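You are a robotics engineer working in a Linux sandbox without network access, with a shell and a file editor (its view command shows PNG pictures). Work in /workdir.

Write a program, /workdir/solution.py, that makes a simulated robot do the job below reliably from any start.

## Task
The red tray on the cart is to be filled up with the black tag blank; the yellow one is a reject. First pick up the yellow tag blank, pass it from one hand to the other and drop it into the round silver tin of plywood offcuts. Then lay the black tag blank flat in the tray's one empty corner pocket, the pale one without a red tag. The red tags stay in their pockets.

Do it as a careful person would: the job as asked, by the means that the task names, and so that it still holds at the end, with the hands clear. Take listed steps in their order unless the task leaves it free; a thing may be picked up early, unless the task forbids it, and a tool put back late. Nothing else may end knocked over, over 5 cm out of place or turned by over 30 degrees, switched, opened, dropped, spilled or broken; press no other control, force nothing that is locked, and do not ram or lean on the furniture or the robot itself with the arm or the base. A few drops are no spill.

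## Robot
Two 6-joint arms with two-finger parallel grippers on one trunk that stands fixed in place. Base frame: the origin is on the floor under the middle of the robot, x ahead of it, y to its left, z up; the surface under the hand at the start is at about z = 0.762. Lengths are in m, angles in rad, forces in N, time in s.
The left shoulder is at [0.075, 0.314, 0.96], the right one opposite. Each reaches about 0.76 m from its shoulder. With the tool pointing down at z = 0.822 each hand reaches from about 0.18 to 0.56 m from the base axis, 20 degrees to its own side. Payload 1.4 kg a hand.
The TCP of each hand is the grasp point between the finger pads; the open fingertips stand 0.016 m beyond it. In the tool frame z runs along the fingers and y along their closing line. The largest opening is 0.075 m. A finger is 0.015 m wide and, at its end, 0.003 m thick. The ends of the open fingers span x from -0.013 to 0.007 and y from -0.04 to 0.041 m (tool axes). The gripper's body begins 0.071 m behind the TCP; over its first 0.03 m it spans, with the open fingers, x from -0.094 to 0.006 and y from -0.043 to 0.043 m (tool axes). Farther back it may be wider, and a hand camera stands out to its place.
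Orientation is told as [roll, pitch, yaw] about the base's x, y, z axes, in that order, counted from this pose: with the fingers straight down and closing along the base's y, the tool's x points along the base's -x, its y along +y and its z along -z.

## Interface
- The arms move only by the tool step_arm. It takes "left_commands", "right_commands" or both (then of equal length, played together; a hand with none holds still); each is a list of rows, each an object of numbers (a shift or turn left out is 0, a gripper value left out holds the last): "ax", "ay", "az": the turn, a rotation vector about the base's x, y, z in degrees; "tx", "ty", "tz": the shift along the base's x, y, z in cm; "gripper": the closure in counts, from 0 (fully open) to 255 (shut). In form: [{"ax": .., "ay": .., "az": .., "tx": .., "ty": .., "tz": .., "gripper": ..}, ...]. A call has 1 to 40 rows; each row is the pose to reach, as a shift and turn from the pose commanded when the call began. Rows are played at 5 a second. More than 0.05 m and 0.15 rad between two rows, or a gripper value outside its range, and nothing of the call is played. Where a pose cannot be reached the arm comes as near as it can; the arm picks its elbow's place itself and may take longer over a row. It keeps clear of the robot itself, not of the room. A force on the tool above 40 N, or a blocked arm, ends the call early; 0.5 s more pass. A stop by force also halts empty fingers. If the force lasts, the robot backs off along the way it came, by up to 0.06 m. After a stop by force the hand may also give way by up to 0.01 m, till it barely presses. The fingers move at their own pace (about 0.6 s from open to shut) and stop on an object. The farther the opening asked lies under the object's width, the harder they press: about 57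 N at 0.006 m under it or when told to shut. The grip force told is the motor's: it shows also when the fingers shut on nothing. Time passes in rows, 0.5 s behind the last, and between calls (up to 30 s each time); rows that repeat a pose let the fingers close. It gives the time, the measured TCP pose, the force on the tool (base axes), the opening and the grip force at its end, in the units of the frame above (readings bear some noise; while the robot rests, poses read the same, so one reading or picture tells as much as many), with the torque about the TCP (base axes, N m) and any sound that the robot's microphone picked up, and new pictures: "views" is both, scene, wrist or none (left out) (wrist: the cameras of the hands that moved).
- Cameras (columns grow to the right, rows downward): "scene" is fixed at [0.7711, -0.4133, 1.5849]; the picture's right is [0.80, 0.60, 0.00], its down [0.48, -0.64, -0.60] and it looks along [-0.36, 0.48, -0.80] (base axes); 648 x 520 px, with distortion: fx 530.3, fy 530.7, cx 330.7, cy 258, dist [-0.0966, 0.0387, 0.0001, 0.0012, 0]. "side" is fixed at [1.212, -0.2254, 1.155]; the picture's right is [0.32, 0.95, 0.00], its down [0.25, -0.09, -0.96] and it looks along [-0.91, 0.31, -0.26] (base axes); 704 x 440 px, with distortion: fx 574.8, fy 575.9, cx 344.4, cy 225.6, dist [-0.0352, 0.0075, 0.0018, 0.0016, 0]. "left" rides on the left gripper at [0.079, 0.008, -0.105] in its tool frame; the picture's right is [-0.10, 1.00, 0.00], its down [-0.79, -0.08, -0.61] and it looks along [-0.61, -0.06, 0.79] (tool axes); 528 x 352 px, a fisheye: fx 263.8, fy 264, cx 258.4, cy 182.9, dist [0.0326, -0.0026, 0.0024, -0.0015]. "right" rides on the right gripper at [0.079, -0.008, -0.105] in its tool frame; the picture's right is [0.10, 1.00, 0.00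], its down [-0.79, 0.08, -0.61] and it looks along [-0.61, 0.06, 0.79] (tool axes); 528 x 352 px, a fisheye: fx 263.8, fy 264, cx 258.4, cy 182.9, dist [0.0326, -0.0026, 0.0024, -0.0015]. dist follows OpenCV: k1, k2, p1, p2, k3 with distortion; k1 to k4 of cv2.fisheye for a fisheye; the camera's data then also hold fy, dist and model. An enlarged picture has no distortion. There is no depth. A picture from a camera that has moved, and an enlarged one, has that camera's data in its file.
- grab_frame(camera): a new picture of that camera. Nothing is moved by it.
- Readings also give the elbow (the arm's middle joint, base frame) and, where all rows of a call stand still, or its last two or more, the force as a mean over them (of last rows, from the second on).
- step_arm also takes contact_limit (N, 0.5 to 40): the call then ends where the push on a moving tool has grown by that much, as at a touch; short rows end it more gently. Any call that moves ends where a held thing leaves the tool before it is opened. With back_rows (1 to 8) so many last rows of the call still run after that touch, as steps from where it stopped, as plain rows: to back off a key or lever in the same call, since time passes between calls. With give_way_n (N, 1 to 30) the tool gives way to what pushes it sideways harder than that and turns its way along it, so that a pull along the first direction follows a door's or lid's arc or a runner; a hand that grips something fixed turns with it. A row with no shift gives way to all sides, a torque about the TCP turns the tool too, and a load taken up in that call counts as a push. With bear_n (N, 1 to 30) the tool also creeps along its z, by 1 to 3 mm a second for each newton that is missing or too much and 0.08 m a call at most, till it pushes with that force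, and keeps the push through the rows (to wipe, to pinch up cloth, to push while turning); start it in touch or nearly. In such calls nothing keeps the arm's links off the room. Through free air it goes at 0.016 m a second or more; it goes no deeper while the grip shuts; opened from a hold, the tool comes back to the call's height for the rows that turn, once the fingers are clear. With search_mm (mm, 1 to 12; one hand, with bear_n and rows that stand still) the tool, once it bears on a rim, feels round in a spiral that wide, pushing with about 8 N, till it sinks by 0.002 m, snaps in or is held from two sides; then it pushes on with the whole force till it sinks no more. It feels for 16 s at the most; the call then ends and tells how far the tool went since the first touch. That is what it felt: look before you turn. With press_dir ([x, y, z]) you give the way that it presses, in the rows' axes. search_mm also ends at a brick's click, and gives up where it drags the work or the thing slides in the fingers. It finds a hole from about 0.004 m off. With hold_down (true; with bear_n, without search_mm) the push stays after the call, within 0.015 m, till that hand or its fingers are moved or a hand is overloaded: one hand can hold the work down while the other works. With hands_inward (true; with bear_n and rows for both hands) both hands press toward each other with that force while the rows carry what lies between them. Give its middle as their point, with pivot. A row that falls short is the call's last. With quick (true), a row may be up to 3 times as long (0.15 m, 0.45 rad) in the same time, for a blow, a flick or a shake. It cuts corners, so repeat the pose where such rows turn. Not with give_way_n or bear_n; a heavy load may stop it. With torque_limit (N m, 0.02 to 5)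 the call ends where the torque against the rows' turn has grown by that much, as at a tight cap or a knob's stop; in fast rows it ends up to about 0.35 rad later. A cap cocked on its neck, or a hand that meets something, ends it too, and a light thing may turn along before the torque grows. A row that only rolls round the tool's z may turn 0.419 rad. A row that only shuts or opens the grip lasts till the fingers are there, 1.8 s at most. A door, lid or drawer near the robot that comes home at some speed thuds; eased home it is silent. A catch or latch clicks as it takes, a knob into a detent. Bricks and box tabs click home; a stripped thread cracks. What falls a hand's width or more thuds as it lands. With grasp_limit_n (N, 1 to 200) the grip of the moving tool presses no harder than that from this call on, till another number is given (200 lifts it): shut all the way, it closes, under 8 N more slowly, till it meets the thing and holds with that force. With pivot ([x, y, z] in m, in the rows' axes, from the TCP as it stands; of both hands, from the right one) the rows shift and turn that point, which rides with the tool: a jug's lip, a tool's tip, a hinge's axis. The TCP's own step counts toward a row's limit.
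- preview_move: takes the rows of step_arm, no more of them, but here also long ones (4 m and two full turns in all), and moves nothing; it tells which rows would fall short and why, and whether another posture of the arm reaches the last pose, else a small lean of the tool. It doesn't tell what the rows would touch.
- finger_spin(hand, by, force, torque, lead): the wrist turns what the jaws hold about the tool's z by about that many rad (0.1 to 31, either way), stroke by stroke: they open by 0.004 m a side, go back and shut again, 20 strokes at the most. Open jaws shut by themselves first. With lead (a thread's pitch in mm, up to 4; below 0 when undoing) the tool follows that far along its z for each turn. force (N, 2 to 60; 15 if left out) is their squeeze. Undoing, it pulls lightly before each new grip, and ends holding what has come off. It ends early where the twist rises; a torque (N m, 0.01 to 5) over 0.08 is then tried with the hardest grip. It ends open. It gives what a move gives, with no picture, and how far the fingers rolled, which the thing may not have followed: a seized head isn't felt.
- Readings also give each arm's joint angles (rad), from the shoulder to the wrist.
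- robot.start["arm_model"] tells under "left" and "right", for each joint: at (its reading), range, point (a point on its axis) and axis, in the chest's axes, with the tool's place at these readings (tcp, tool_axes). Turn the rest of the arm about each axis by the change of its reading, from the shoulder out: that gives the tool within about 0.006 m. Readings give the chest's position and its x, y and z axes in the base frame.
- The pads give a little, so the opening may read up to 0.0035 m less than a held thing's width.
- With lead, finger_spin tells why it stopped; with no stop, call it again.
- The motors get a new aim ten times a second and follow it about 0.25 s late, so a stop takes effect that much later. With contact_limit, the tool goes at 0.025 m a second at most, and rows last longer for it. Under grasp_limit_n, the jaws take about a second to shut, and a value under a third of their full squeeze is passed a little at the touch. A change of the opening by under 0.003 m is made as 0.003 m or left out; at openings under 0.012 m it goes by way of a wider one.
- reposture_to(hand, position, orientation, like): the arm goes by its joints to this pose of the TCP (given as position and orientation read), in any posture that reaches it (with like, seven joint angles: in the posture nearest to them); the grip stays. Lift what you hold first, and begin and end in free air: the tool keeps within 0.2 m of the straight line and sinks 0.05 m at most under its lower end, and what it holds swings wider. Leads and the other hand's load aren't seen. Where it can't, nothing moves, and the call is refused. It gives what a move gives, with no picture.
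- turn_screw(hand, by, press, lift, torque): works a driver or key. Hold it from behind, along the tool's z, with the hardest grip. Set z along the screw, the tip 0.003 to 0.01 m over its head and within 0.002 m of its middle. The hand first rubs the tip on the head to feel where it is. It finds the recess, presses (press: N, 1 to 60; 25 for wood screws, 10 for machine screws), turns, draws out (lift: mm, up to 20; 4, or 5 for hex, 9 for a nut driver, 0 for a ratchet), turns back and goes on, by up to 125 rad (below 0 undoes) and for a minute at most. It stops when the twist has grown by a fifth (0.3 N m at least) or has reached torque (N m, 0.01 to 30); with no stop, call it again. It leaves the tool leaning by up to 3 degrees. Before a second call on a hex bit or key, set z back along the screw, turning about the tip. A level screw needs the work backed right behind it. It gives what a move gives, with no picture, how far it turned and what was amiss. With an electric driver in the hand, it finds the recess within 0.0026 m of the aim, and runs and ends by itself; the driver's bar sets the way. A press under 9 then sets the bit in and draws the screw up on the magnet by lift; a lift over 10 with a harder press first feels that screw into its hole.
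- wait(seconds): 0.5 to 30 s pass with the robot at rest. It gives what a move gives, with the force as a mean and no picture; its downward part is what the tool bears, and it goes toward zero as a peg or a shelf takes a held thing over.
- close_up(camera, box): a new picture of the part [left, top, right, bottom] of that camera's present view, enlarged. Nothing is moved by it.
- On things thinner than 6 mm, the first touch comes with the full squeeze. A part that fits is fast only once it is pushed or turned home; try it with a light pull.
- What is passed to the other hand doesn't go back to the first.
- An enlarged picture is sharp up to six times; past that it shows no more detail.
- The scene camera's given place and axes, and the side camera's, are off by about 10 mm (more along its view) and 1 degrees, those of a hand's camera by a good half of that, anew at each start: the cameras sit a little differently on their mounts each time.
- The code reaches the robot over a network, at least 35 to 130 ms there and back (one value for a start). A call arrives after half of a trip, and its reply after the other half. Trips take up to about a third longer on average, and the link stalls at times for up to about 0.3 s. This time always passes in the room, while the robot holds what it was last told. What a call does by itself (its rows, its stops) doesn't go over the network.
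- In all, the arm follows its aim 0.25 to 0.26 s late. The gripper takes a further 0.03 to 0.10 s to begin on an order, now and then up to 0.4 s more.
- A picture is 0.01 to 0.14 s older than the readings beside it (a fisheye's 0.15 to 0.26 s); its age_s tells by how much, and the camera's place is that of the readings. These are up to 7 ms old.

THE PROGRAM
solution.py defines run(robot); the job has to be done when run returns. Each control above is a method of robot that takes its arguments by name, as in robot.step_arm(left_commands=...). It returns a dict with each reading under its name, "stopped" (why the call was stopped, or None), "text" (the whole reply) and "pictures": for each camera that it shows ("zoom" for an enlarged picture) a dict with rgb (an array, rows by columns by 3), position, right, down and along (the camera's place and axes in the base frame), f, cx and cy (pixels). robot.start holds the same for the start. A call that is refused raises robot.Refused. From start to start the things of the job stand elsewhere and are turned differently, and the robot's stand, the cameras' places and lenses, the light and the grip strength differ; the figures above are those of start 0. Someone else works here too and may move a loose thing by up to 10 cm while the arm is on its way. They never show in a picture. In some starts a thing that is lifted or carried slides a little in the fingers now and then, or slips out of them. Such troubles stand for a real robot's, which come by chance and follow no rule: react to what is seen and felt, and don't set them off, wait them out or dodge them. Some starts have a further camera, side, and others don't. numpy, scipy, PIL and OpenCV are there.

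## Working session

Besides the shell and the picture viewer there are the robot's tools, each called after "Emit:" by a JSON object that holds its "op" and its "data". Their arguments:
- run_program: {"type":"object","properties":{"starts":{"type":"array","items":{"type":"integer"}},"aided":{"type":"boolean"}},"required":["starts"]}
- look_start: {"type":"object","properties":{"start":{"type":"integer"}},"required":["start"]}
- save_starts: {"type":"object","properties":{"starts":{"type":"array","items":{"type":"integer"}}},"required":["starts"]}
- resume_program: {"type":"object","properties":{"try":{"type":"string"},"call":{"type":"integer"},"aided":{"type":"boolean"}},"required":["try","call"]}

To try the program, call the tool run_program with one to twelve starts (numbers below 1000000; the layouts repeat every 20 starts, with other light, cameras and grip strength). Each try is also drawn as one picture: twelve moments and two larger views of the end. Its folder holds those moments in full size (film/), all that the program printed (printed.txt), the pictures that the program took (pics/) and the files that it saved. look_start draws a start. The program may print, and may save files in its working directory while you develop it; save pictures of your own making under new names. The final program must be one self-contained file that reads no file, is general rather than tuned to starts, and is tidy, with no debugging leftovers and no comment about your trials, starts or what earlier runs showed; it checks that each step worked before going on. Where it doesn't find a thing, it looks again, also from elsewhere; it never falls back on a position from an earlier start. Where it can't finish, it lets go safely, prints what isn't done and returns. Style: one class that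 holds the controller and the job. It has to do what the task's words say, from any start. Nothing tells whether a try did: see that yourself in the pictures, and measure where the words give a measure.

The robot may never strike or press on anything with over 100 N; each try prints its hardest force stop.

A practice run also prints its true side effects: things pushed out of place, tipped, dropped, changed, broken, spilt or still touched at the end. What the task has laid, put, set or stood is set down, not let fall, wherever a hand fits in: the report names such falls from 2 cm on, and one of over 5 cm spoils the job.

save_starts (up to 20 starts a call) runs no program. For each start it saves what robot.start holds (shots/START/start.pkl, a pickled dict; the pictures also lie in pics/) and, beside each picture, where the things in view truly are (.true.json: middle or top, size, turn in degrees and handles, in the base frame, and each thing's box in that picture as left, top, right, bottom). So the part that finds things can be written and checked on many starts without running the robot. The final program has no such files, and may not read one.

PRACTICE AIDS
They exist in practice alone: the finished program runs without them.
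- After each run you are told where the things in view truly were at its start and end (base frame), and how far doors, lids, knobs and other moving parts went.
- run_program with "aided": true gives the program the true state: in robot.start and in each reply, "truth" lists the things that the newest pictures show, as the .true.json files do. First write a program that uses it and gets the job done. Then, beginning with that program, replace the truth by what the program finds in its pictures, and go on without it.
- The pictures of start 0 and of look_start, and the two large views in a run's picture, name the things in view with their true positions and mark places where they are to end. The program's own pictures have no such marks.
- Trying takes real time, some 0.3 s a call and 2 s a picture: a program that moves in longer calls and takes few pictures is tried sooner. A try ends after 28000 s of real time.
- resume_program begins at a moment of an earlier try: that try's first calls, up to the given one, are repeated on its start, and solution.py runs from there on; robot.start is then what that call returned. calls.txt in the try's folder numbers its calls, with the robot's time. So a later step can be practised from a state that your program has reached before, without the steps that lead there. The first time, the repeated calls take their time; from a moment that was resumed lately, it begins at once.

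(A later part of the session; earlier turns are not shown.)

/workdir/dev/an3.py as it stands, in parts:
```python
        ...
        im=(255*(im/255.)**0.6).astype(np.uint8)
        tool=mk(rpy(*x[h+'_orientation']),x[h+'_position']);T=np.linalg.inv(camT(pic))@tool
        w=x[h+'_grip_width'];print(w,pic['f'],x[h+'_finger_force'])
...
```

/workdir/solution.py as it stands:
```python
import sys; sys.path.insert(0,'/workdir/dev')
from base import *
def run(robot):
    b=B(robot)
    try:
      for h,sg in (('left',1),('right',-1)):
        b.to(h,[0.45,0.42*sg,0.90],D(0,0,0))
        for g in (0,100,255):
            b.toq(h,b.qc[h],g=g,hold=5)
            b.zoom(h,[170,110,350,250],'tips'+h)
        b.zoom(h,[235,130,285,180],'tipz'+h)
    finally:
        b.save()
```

View /workdir/dev/v.png

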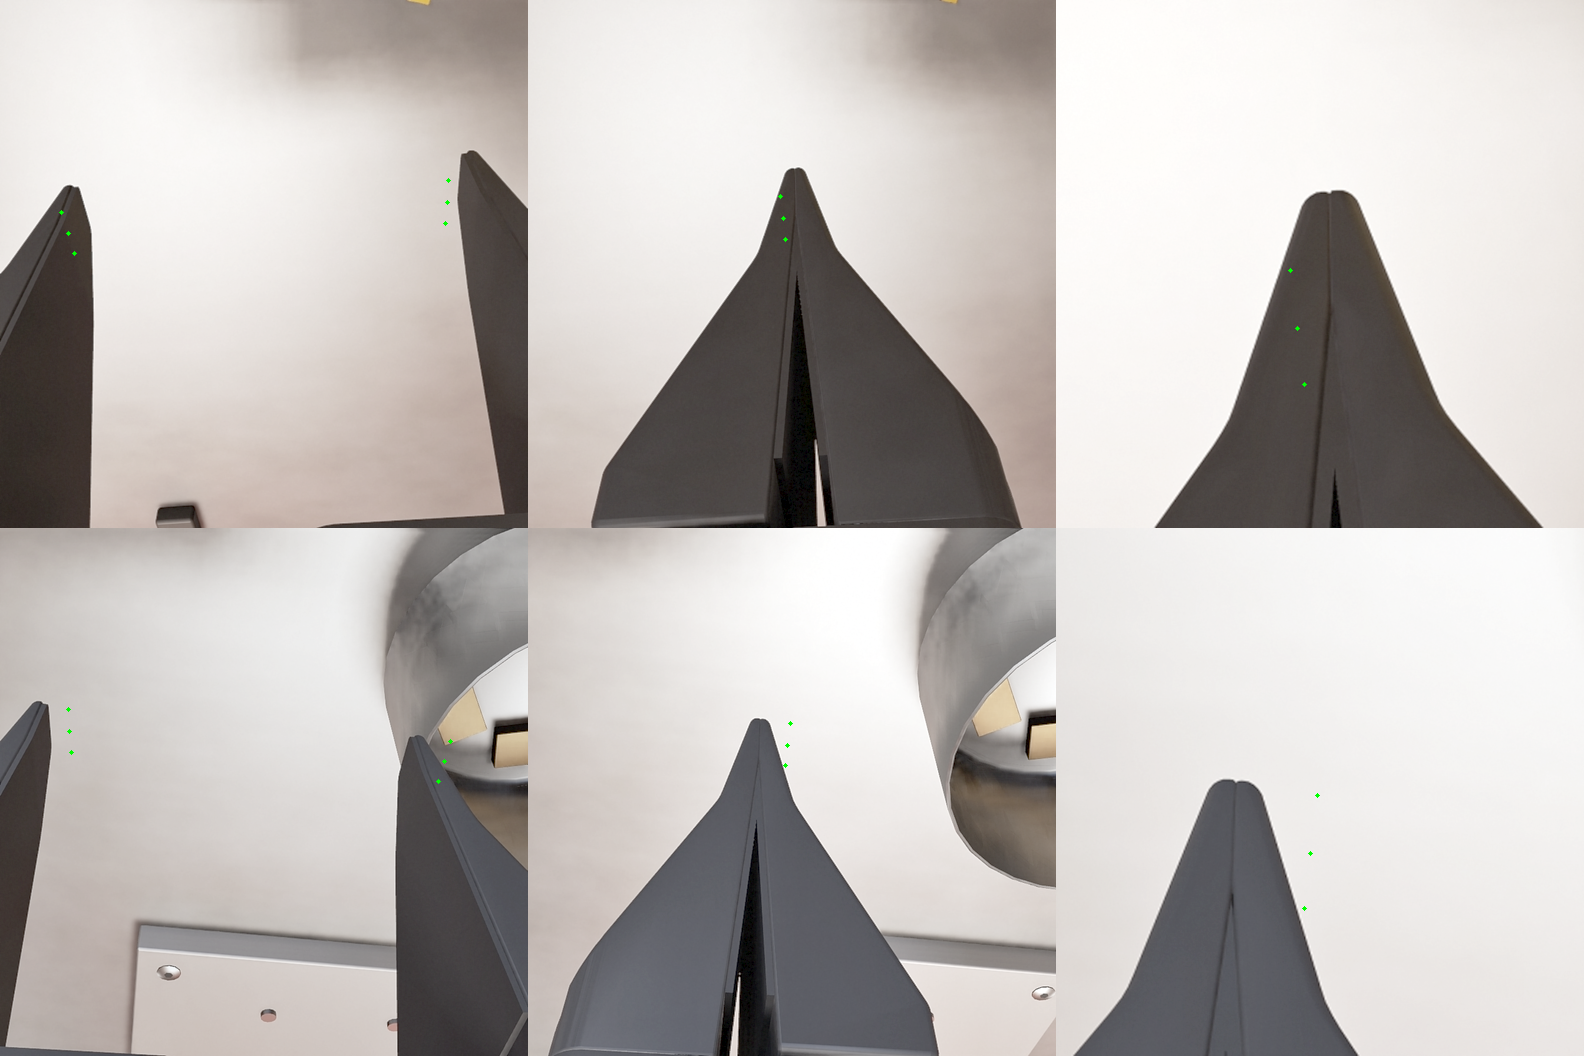

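```bash
cd /workdir
cat > dev/p1_geom.py <<'E'
"""Yellow tag blank: hand to hand and into the tin. Black tag blank: into the tray's empty pocket.

The arms' readings are off by millimetres and degrees, so the fixed cameras only show where to go.
All fine work is steered by the hand cameras: what such a camera sees is kept in the base frame as
that hand reads it, and is measured again as the hand comes nearer.
"""
import cv2
import numpy as np
from scipy.ndimage import map_coordinates
from scipy.spatial.transform import Rotation

HANDS = ("left", "right")
JOINTS = [0, 1, 3, 4, 5, 6]             # the entries of a joint reading that move
X, Y, Z = np.eye(3)
DOWN = np.diag([-1.0, 1.0, -1.0])       # tool axes at zero roll, pitch and yaw

# Sizes in metres. The frame of a tag or of the tray lies in its top face, with x along its length.
TOP = 0.762
TAG_L, TAG_W, TAG_T = 0.074, 0.046, 0.003
TRAY_L, TRAY_W, TRAY_T = 0.345, 0.257, 0.007
POCKET_L, POCKET_W = 0.077, 0.049
POCKETS = [(x, y) for x in (-0.124, -0.0413, 0.0413, 0.124) for y in (-0.0935, -0.0385, 0.0385, 0.0935)]
CORNERS = [(x, y) for x in (-0.124, 0.124) for y in (-0.0935, 0.0935)]
TIN_R, TIN_H = 0.06, 0.07
OPENING = 0.075
TIP_Z, TIP_FRONT, TIP_BACK = 0.016, 0.006, -0.004    # the flat end of a finger, in the tool frame


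# ---------------------------------------------------------------- geometry

def rot(vector):
    angle = np.linalg.norm(vector)
    if angle < 1e-12:
        return np.eye(3)
    x, y, z = np.asarray(vector) / angle
    k = np.array([[0, -z, y], [z, 0, -x], [-y, x, 0]])
    return np.eye(3) + np.sin(angle) * k + (1 - np.cos(angle)) * k @ k


def rotvec(matrix):
    return Rotation.from_matrix(matrix).as_rotvec()


def frame(origin=(0, 0, 0), axes=None):
    pose = np.eye(4)
    pose[:3, 3] = origin
    if axes is not None:
        pose[:3, :3] = axes
    return pose


def lying(x, y, z, yaw=0.0):
    return frame((x, y, z), rot(Z * yaw))


def inv(pose):
    return frame(-pose[:3, :3].T @ pose[:3, 3], pose[:3, :3].T)


def apply(pose, points):
    return np.asarray(points) @ pose[:3, :3].T + pose[:3, 3]


def unit(vector):
    return vector / np.linalg.norm(vector)


def heading(pose):
    return np.arctan2(pose[1, 0], pose[0, 0])


def gap(start, end):
    """The shift and the turn, in base axes, that lead from one pose to another."""
    return end[:3, 3] - start[:3, 3], rotvec(end[:3, :3] @ start[:3, :3].T)


def moved(pose, shift=(0, 0, 0), turn=(0, 0, 0)):
    return frame(pose[:3, 3] + shift, rot(turn) @ pose[:3, :3])


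def outline(length, width, centre=(0, 0), z=0.0):
    corners = np.array([[-1, -1], [1, -1], [1, 1], [-1, 1]]) * [length / 2, width / 2] + centre
    return np.c_[corners, np.full(4, z)]


def edge_points(polygons, step=0.003):
    """Points along level polygons, and the normals that point to the right of each side."""
    points, normals = [], []
    for corners in polygons:
        for a, b in zip(corners, np.roll(corners, -1, axis=0)):
            length, along = np.linalg.norm(b - a), unit(b - a)
            spots = np.linspace(0.002, length - 0.002, max(2, int(length / step)))
            points.append(a + spots[:, None] * along)
            normals.append(np.tile(np.cross(along, Z), (len(spots), 1)))
    return np.vstack(points), np.vstack(normals)


TAG_EDGES = edge_points([outline(TAG_L, TAG_W)], 0.001)
TRAY_EDGES = edge_points([outline(TRAY_L, TRAY_W)]
                         + [outline(POCKET_L, POCKET_W, centre)[::-1] for centre in POCKETS])


# ---------------------------------------------------------------- pictures
# A view is a picture's dict with "pose" (camera to base) and "free" (pixels not hidden by the hand).

def camera_pose(picture):
    u, _, v = np.linalg.svd(np.c_[picture["right"], picture["down"], picture["along"]])
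    return frame(picture["position"], u @ v)


def project(view, points):
    """The pixels of points given in the base frame; far outside for points behind the camera."""
    local = apply(inv(view["pose"]), points)
    depth = np.maximum(local[..., 2], 1e-4)
    x, y = local[..., 0] / depth, local[..., 1] / depth
    if "dist" in view:
        k, r = view["dist"], np.hypot(x, y) + 1e-9
        if view["model"] == "fisheye":
            t = np.arctan(r)
            scale = t * (1 + k[0] * t**2 + k[1] * t**4 + k[2] * t**6 + k[3] * t**8) / r
        else:
            r2 = np.minimum(r, 1.0) ** 2
            scale = 1 + k[0] * r2 + k[1] * r2**2
        x, y = x * scale, y * scale
    pixels = np.stack([x * view["f"] + view["cx"], y * view.get("fy", view["f"]) + view["cy"]], -1)
    return np.where(local[..., 2:] > 0.01, pixels, -1e4)


def sample(image, pixels, outside=0.0):
    return map_coordinates(image, [pixels[..., 1], pixels[..., 0]], order=1, cval=outside)


def plan_view(view, plane, half, step):
    """The picture laid onto a plane: colours, which cells are seen, and each cell's place."""
    xs, ys = (np.arange(-h, h + step / 2, step) for h in np.broadcast_to(half, 2))
    grid = np.stack(np.meshgrid(xs, ys, [0.0]), -1)[:, :, 0]
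    pixels = project(view, apply(plane, grid)).astype(np.float32)
    colours = cv2.remap(cv2.GaussianBlur(view["rgb"], (0, 0), 0.7), pixels, None, cv2.INTER_LINEAR)
    seen = cv2.remap(view["free"], pixels, None, cv2.INTER_NEAREST) > 0.5
    return colours.astype(np.float32), seen, grid


def redness(rgb):
    return rgb[..., 0].astype(np.float32) - rgb[..., 1]


def yellowness(rgb):
    return np.minimum(rgb[..., 0], rgb[..., 1]).astype(np.float32) - rgb[..., 2]


def darkness(rgb):
    return -80 * np.log(rgb[..., 0].astype(np.float32) + 30)


def is_yellow(rgb):
    top = rgb[..., :2].max(-1).astype(np.float32)
    return (yellowness(rgb) > 0.2 * top + 8) & (np.abs(redness(rgb)) < 0.75 * yellowness(rgb))


def is_red(rgb):
    excess = rgb[..., 0].astype(np.float32) - 1.1 * rgb[..., 1:].max(-1)
    return np.clip((excess - 12) / 30, 0, 1) * (yellowness(rgb) < 0.4 * redness(rgb))


def stencil(shapes, yaw, step):
    """An image of turned rectangles, given as (corners, value), with its origin in the middle."""
    turned = [(corners @ rot(Z * yaw).T / step, value) for corners, value in shapes]
    half = np.ceil(np.max([np.abs(corners[:, :2]).max(0) for corners, _ in turned], 0)).astype(int)
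    image = np.zeros((2 * half[1] + 1, 2 * half[0] + 1), np.float32)
    for corners, value in turned:
        cv2.fillConvexPoly(image, np.round((corners[:, :2] + half) * 16).astype(np.int32), value, shift=4)
    return image


def correlate(image, kernel):
    return cv2.filter2D(image.astype(np.float32), -1, kernel, borderType=cv2.BORDER_CONSTANT)


def best_place(score, yaws, plane, grid):
    """The pose on a plane where score(yaw), an image over the grid, is highest, and that score."""
    best = (-np.inf, None)
    for yaw in yaws:
        scores = score(yaw)
        cell = np.unravel_index(scores.argmax(), scores.shape)
        if scores[cell] > best[0]:
            best = (float(scores[cell]), plane @ lying(*grid[cell], yaw))
    return best[1], best[0]


def spot_tag(view, colour, plane, half):
    """The rough pose of the tag of that colour on a plane, or None."""
    step = 0.002
    rgb, seen, grid = plan_view(view, plane, half, step)
    if colour == "yellow":
        inside = outside = is_yellow(rgb).astype(np.float32)
    else:
        level = rgb.max(-1)
        around = cv2.medianBlur(level.astype(np.uint8), 75) + 1.0
        inside = outside = np.clip((0.9 - level / around) / 0.25, 0, 1) * (1 - is_red(rgb))

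    def score(yaw):
        body = stencil([(outline(TAG_L - 0.004, TAG_W - 0.004), 1)], yaw, step)
        ring = stencil([(outline(TAG_L + 0.028, TAG_W + 0.028), 1),
                        (outline(TAG_L + 0.008, TAG_W + 0.008), 0)], yaw, step)
        return (correlate(seen * (0.5 * inside + 0.5 * (2 * inside - 1).clip(max=0)), body) * 2 / body.sum()
                - correlate(seen * outside, ring) * 1.5 / ring.sum())

    pose, value = best_place(score, np.radians(np.arange(0, 180, 4)), plane, grid)
    return pose if value > 0.4 else None


def spot_tray(view, plane, half, yaws, empty=None):
    """The rough pose of the tray on a plane, or None."""
    step = 0.003
    rgb, seen, grid = plan_view(view, plane, half, step)
    red = is_red(rgb)
    shapes = [(outline(TRAY_L + 0.06, TRAY_W + 0.06), -1), (outline(TRAY_L, TRAY_W), 1)]
    if empty is not None:
        shapes.append((outline(POCKET_L, POCKET_W, empty), -1))
    evidence = seen * (red - 0.25)
    pose, value = best_place(lambda yaw: correlate(evidence, stencil(shapes, yaw, step)), yaws, plane, grid)
    return pose if value * step**2 > 0.1 * TRAY_L * TRAY_W else None


def paleness(view, tray, centre):
    """How much of a pocket shows a pale floor."""
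    rgb, seen, _ = plan_view(view, tray @ frame((*centre, 0)), (0.028, 0.015), 0.002)
    return float(np.mean(seen * (1 - is_red(rgb)) * np.clip(rgb.min(-1) / 160, 0, 1)))


def spot_tin(view, centre, half):
    """The middle of the tin's rim, or None: a ring of edges with plywood to be seen through it."""
    step = 0.002
    plane = lying(centre[0], centre[1], TOP + TIN_H)
    rgb, seen, grid = plan_view(view, plane, np.add(half, TIN_R), step)
    seen = cv2.erode(seen.astype(np.uint8), np.ones((5, 5), np.uint8))
    grey = np.log(rgb.mean(-1) + 20)
    gx, gy = (cv2.Sobel(grey, cv2.CV_32F, *order) / 8 for order in ((1, 0), (0, 1)))
    size = np.hypot(gx, gy) + 1e-6
    weight = seen * np.minimum(size / 0.04, 1) / size**2
    span = np.arange(-35, 36)
    u, v = np.meshgrid(span, span)
    radius, angle = np.hypot(u, v) * step, np.arctan2(v, u)
    ring = np.exp(-0.5 * ((radius - TIN_R) / 0.0015) ** 2)
    ring /= ring.sum()
    rim = (correlate(weight * (gx**2 - gy**2), ring * np.cos(2 * angle))
           + correlate(weight * 2 * gx * gy, ring * np.sin(2 * angle)))
    wood = seen * (rgb[..., 0] - rgb[..., 2] > 0.27 * rgb[..., 0] + 5) * (yellowness(rgb) > 0.6 * redness(rgb))
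    share = correlate(wood, (radius < TIN_R - 0.006).astype(np.float32)) * step**2 / (np.pi * TIN_R**2)
    score = rim * (0.5 + 0.5 * np.minimum(share / 0.04, 1))
    cell = np.unravel_index(score.argmax(), score.shape)
    return (apply(plane, grid[cell]) if score[cell] > 0.3 else None), score[cell], rim[cell], share[cell]
E
cat > dev/t1.py <<'E'
from p1_geom import *
import pickle,json,glob,time,sys
np.set_printoptions(precision=3,suppress=True,linewidth=200)
def things(s):
    T={}
    for f in glob.glob(f'/workdir/shots/{s}/pics/*.true.json'):
        for t in json.load(open(f))['things']: T[t['name']]=t
    return T
def mkview(p): return dict(p,pose=camera_pose(p),free=np.ones(p['rgb'].shape[:2],np.float32))
def e(p,c,yaw=None):
    if p is None: return 'None'
    return f'{np.round((p[:2,3]-c[:2])*1000)} {(np.degrees(heading(p))-yaw+90)%180-90:.0f}'
if __name__=='__main__':
  for cam in sys.argv[1].split(','):
    for s in range(int(sys.argv[2]),int(sys.argv[3])):
        d=pickle.load(open(f'/workdir/shots/{s}/start.pkl','rb'));T=things(s);t0=time.time()
        if cam not in d['pictures']: continue
        v=mkview(d['pictures'][cam])
        y=spot_tag(v,'yellow',lying(0.47,0,TOP+TAG_T),(0.3,0.8))
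        tr=spot_tray(v,lying(0.5,0,TOP+TRAY_T),(0.4,0.8),np.radians(np.arange(0,180,3)))
        b=spot_tag(v,'black',tr@frame(Z*.003),(0.26,0.22)) if tr is not None else None
        tin,*sc=spot_tin(v,(0.47,0),(0.25,0.7))
        print(s,cam,'Y',e(y,T['yellow tag blank']['centre'],T['yellow tag blank']['yaw']),'T',e(tr,np.array(T['red tray corner pocket']['top'])+[.094,.124,0],90),np.round([paleness(v,tr,c) for c in CORNERS],2) if tr is not None else '','B',e(b,T['black tag blank']['centre'],90),'tin',None if tin is None else np.round((tin-T['offcut tin']['centre'])[:2]*1000),np.round(sc,2),f'{time.time()-t0:.1f}s')
E
cd dev; python3 t1.py scene,side 0 20
```

```text
0 scene Y [ 0. 10.] 0 T [3. 2.] 0 [0. 1. 0. 0.] B [1. 2.] 0 tin [ 5. -2.] [0.76 0.76 0.28] 2.2s
1 scene Y [-24.   9.] 0 T [-20.  -3.] 0 [0. 1. 0. 0.] B [-20.  -1.] 0 tin [-16.  -6.] [0.7  0.7  0.24] 2.1s
2 scene Y [ 11. -16.] -4 T [  8. -15.] 0 [0. 1. 0. 0.] B [  8. -15.] 0 tin [  2. -16.] [0.88 0.88 0.21] 1.9s
3 scene Y [-14. -25.] 2 T [-12. -20.] 0 [0. 1. 0. 0.] B [-12. -20.] 0 tin [ 12. -45.] [0.69 0.69 0.06] 2.0s
4 scene Y [-12.   4.] -1 T [-15.   5.] 0 [0. 1. 0. 0.] B [-13.   7.] 0 tin [-16.  15.] [0.82 0.82 0.53] 2.0s
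5 scene Y [15. -5.] -3 T [17. -4.] 0 [0. 1. 0. 0.] B [19. -2.] 0 tin [19.  3.] [0.79 0.79 0.33] 2.0s
6 scene Y [-15.  13.] -1 T [-10.  11.] 0 [0. 1. 0. 0.] B [-10.   9.] 0 tin [-6.  9.] [0.83 0.83 0.24] 2.0s
7 scene Y [-11.  -5.] 2 T [-9. -9.] 0 [0.99 1.   0.99 0.  ] B [-7. -9.] 0 tin [ -4. -12.] [0.85 0.85 0.61] 2.0s
8 scene Y [-19.  26.] -2 T [-15.  21.] 0 [0. 1. 0. 0.] B [-13.  19.] 0 tin [-12.  19.] [0.78 0.78 0.29] 1.9s
9 scene Y [ 6. -9.] 0 T [ 2. -6.] 0 [0. 1. 0. 0.] B [ 6. -8.] 0 tin [ 27. -25.] [0.68 0.68 0.16] 2.2s
10 scene Y [ -4. -10.] 0 T [  3. -13.] 0 [0. 1. 0. 0.] B [ -1. -17.] 0 tin [  1. -20.] [0.87 0.87 0.58] 2.0s
11 scene Y [-1.  4.] 1 T [-3.  1.] 0 [0. 1. 0. 0.] B [-1.  1.] 0 tin [-7.  2.] [0.85 0.85 0.45] 2.0s
12 scene Y [-9. -4.] 1 T [0. 0.] 0 [0. 1. 0. 0.] B [0. 0.] 0 tin [10.  7.] [0.73 0.73 0.15] 2.0s
13 scene Y [ 10. -22.] -3 T [ 12. -38.] 0 [0. 1. 0. 0.] B [ 10. -32.] 0 tin [  6. -41.] [0.81 0.81 0.47] 2.0s
14 scene Y [-5.  5.] 2 T [-6.  4.] 0 [0. 1. 0. 0.] B [-4.  4.] 0 tin [-6.  5.] [0.86 0.86 0.44] 2.0s
15 scene Y [9. 5.] -2 T [11.  3.] 0 [0. 1. 0. 0.] B [13.  1.] 0 tin [15. -1.] [0.84 0.84 0.48] 2.0s
16 scene Y [  0. -12.] -3 T [  0. -11.] 0 [0. 1. 0. 0.] B [ 2. -9.] 0 tin [-1. -5.] [0.81 0.81 0.15] 2.0s
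17 scene Y None T [ 7. -1.] 0 [0.   1.   0.   0.12] B [7. 1.] 0 tin [3. 8.] [0.76 0.76 0.56] 2.0s
18 scene Y [ 9. -7.] 0 T [ 8. -4.] 0 [0. 1. 0. 0.] B [12. -6.] 0 tin [15.  3.] [0.68 0.68 0.39] 2.0s
19 scene Y [-2. -8.] 1 T [ -1. -14.] 0 [0. 1. 0. 0.] B [  1. -12.] 0 tin [  2. -14.] [0.82 0.82 0.23] 1.9s
0 side Y [-6.  0.] 0 T [-9. -1.] 0 [0. 1. 0. 0.] B [-7. -3.] 0 tin [-9. -4.] [0.85 0.85 0.06] 2.1s
1 side Y [ 0. -1.] 0 T [-2. -3.] 0 [0. 1. 0. 0.] B [ 2. -1.] -4 tin [0. 4.] [0.38 0.76 0.  ] 2.1s
2 side Y [-1. 18.] 0 T [-10.  27.] 0 [0.   0.92 0.   0.  ] B [-4. 31.] 0 tin [ -90. -154.] [0.35 0.35 0.04] 2.0s
3 side Y [ -8. -19.] -2 T [-15. -20.] 0 [0. 1. 0. 0.] B [ -9. -20.] 0 tin [-18. -27.] [ 0.43  0.86 -0.  ] 2.0s
4 side Y [0. 4.] -1 T [-3.  2.] 0 [0. 1. 0. 0.] B [1. 0.] 0 tin [-8.  1.] [0.7  0.84 0.03] 2.1s
5 side Y [ 11. -37.] -3 T [ 11. -28.] 0 [0.   0.95 0.   0.  ] B [ 17. -30.] 0 tin [ 13. -21.] [ 0.39  0.78 -0.  ] 2.0s
6 side Y [-7. 11.] -1 T [-7.  8.] 0 [0. 1. 0. 0.] B [-3.  6.] 0 tin [-12.   9.] [0.37 0.75 0.  ] 2.0s
7 side Y [-13.   5.] 2 T [-6. -6.] 0 [0. 1. 0. 0.] B [-4. -6.] 0 tin [ 4. -8.] [0.86 0.86 0.47] 2.2s
8 side Y [-11.  -2.] 2 T [-3.  0.] 0 [0. 1. 0. 0.] B [-3. -2.] 0 tin [ 6. 11.] [0.38 0.76 0.  ] 2.0s
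9 side Y [-20.   9.] 0 T [-16.   3.] 0 [0. 1. 0. 0.] B [-16.   3.] 0 tin [-19.   1.] [0.42 0.84 0.  ] 1.9s
10 side Y [0. 4.] -4 T [-3. -4.] 0 [0. 1. 0. 0.] B [-1. -2.] 0 tin [ -9. -10.] [0.88 0.88 0.24] 2.0s
11 side Y [-25. -12.] -3 T [-24. -32.] 0 [0. 1. 0. 0.] B [-18. -26.] 0 tin [-29. -54.] [0.44 0.89 0.  ] 1.9s
12 side Y [-11.   0.] -3 T [-3. -3.] 0 [0.58 1.   0.   0.  ] B [-3. -3.] 0 tin None [0.28 0.51 0.  ] 1.9s
13 side Y [-12.  -2.] -3 T [-6. -8.] 0 [0. 1. 0. 0.] B [-2. -8.] 0 tin [ 0. -7.] [0.41 0.82 0.  ] 1.9s
14 side Y [  5. -11.] -2 T [  0. -11.] 0 [0. 1. 0. 0.] B [  6. -11.] 0 tin [ 0. -7.] [0.41 0.81 0.  ] 1.9s
15 side Y [13. -1.] -2 T [ 14. -15.] 0 [0. 1. 0. 0.] B [14. -9.] 0 tin [ 11. -35.] [ 0.42  0.85 -0.  ] 1.9s
16 side Y [20.  2.] 1 T [21.  7.] 0 [0.   0.89 0.11 0.  ] B [ 285. -193.] 88 tin [ 107. -265.] [0.37 0.37 0.73] 2.1s
17 side Y [-18.  35.] 7 T [-14.  32.] 0 [0.   0.96 0.   0.  ] B [-14.  22.] 0 tin [-17.  14.] [0.41 0.82 0.  ] 2.0s
18 side Y [-19.  -7.] 4 T [-19.  -7.] 0 [0. 1. 0. 0.] B [-15.  -7.] 0 tin [-23. -11.] [0.43 0.86 0.  ] 2.0s
19 side Y [ 40. -14.] 1 T [ 35. -11.] 0 [0. 1. 0. 0.] B [39. -7.] 0 tin [38.  2.] [0.36 0.71 0.  ] 2.2s
```

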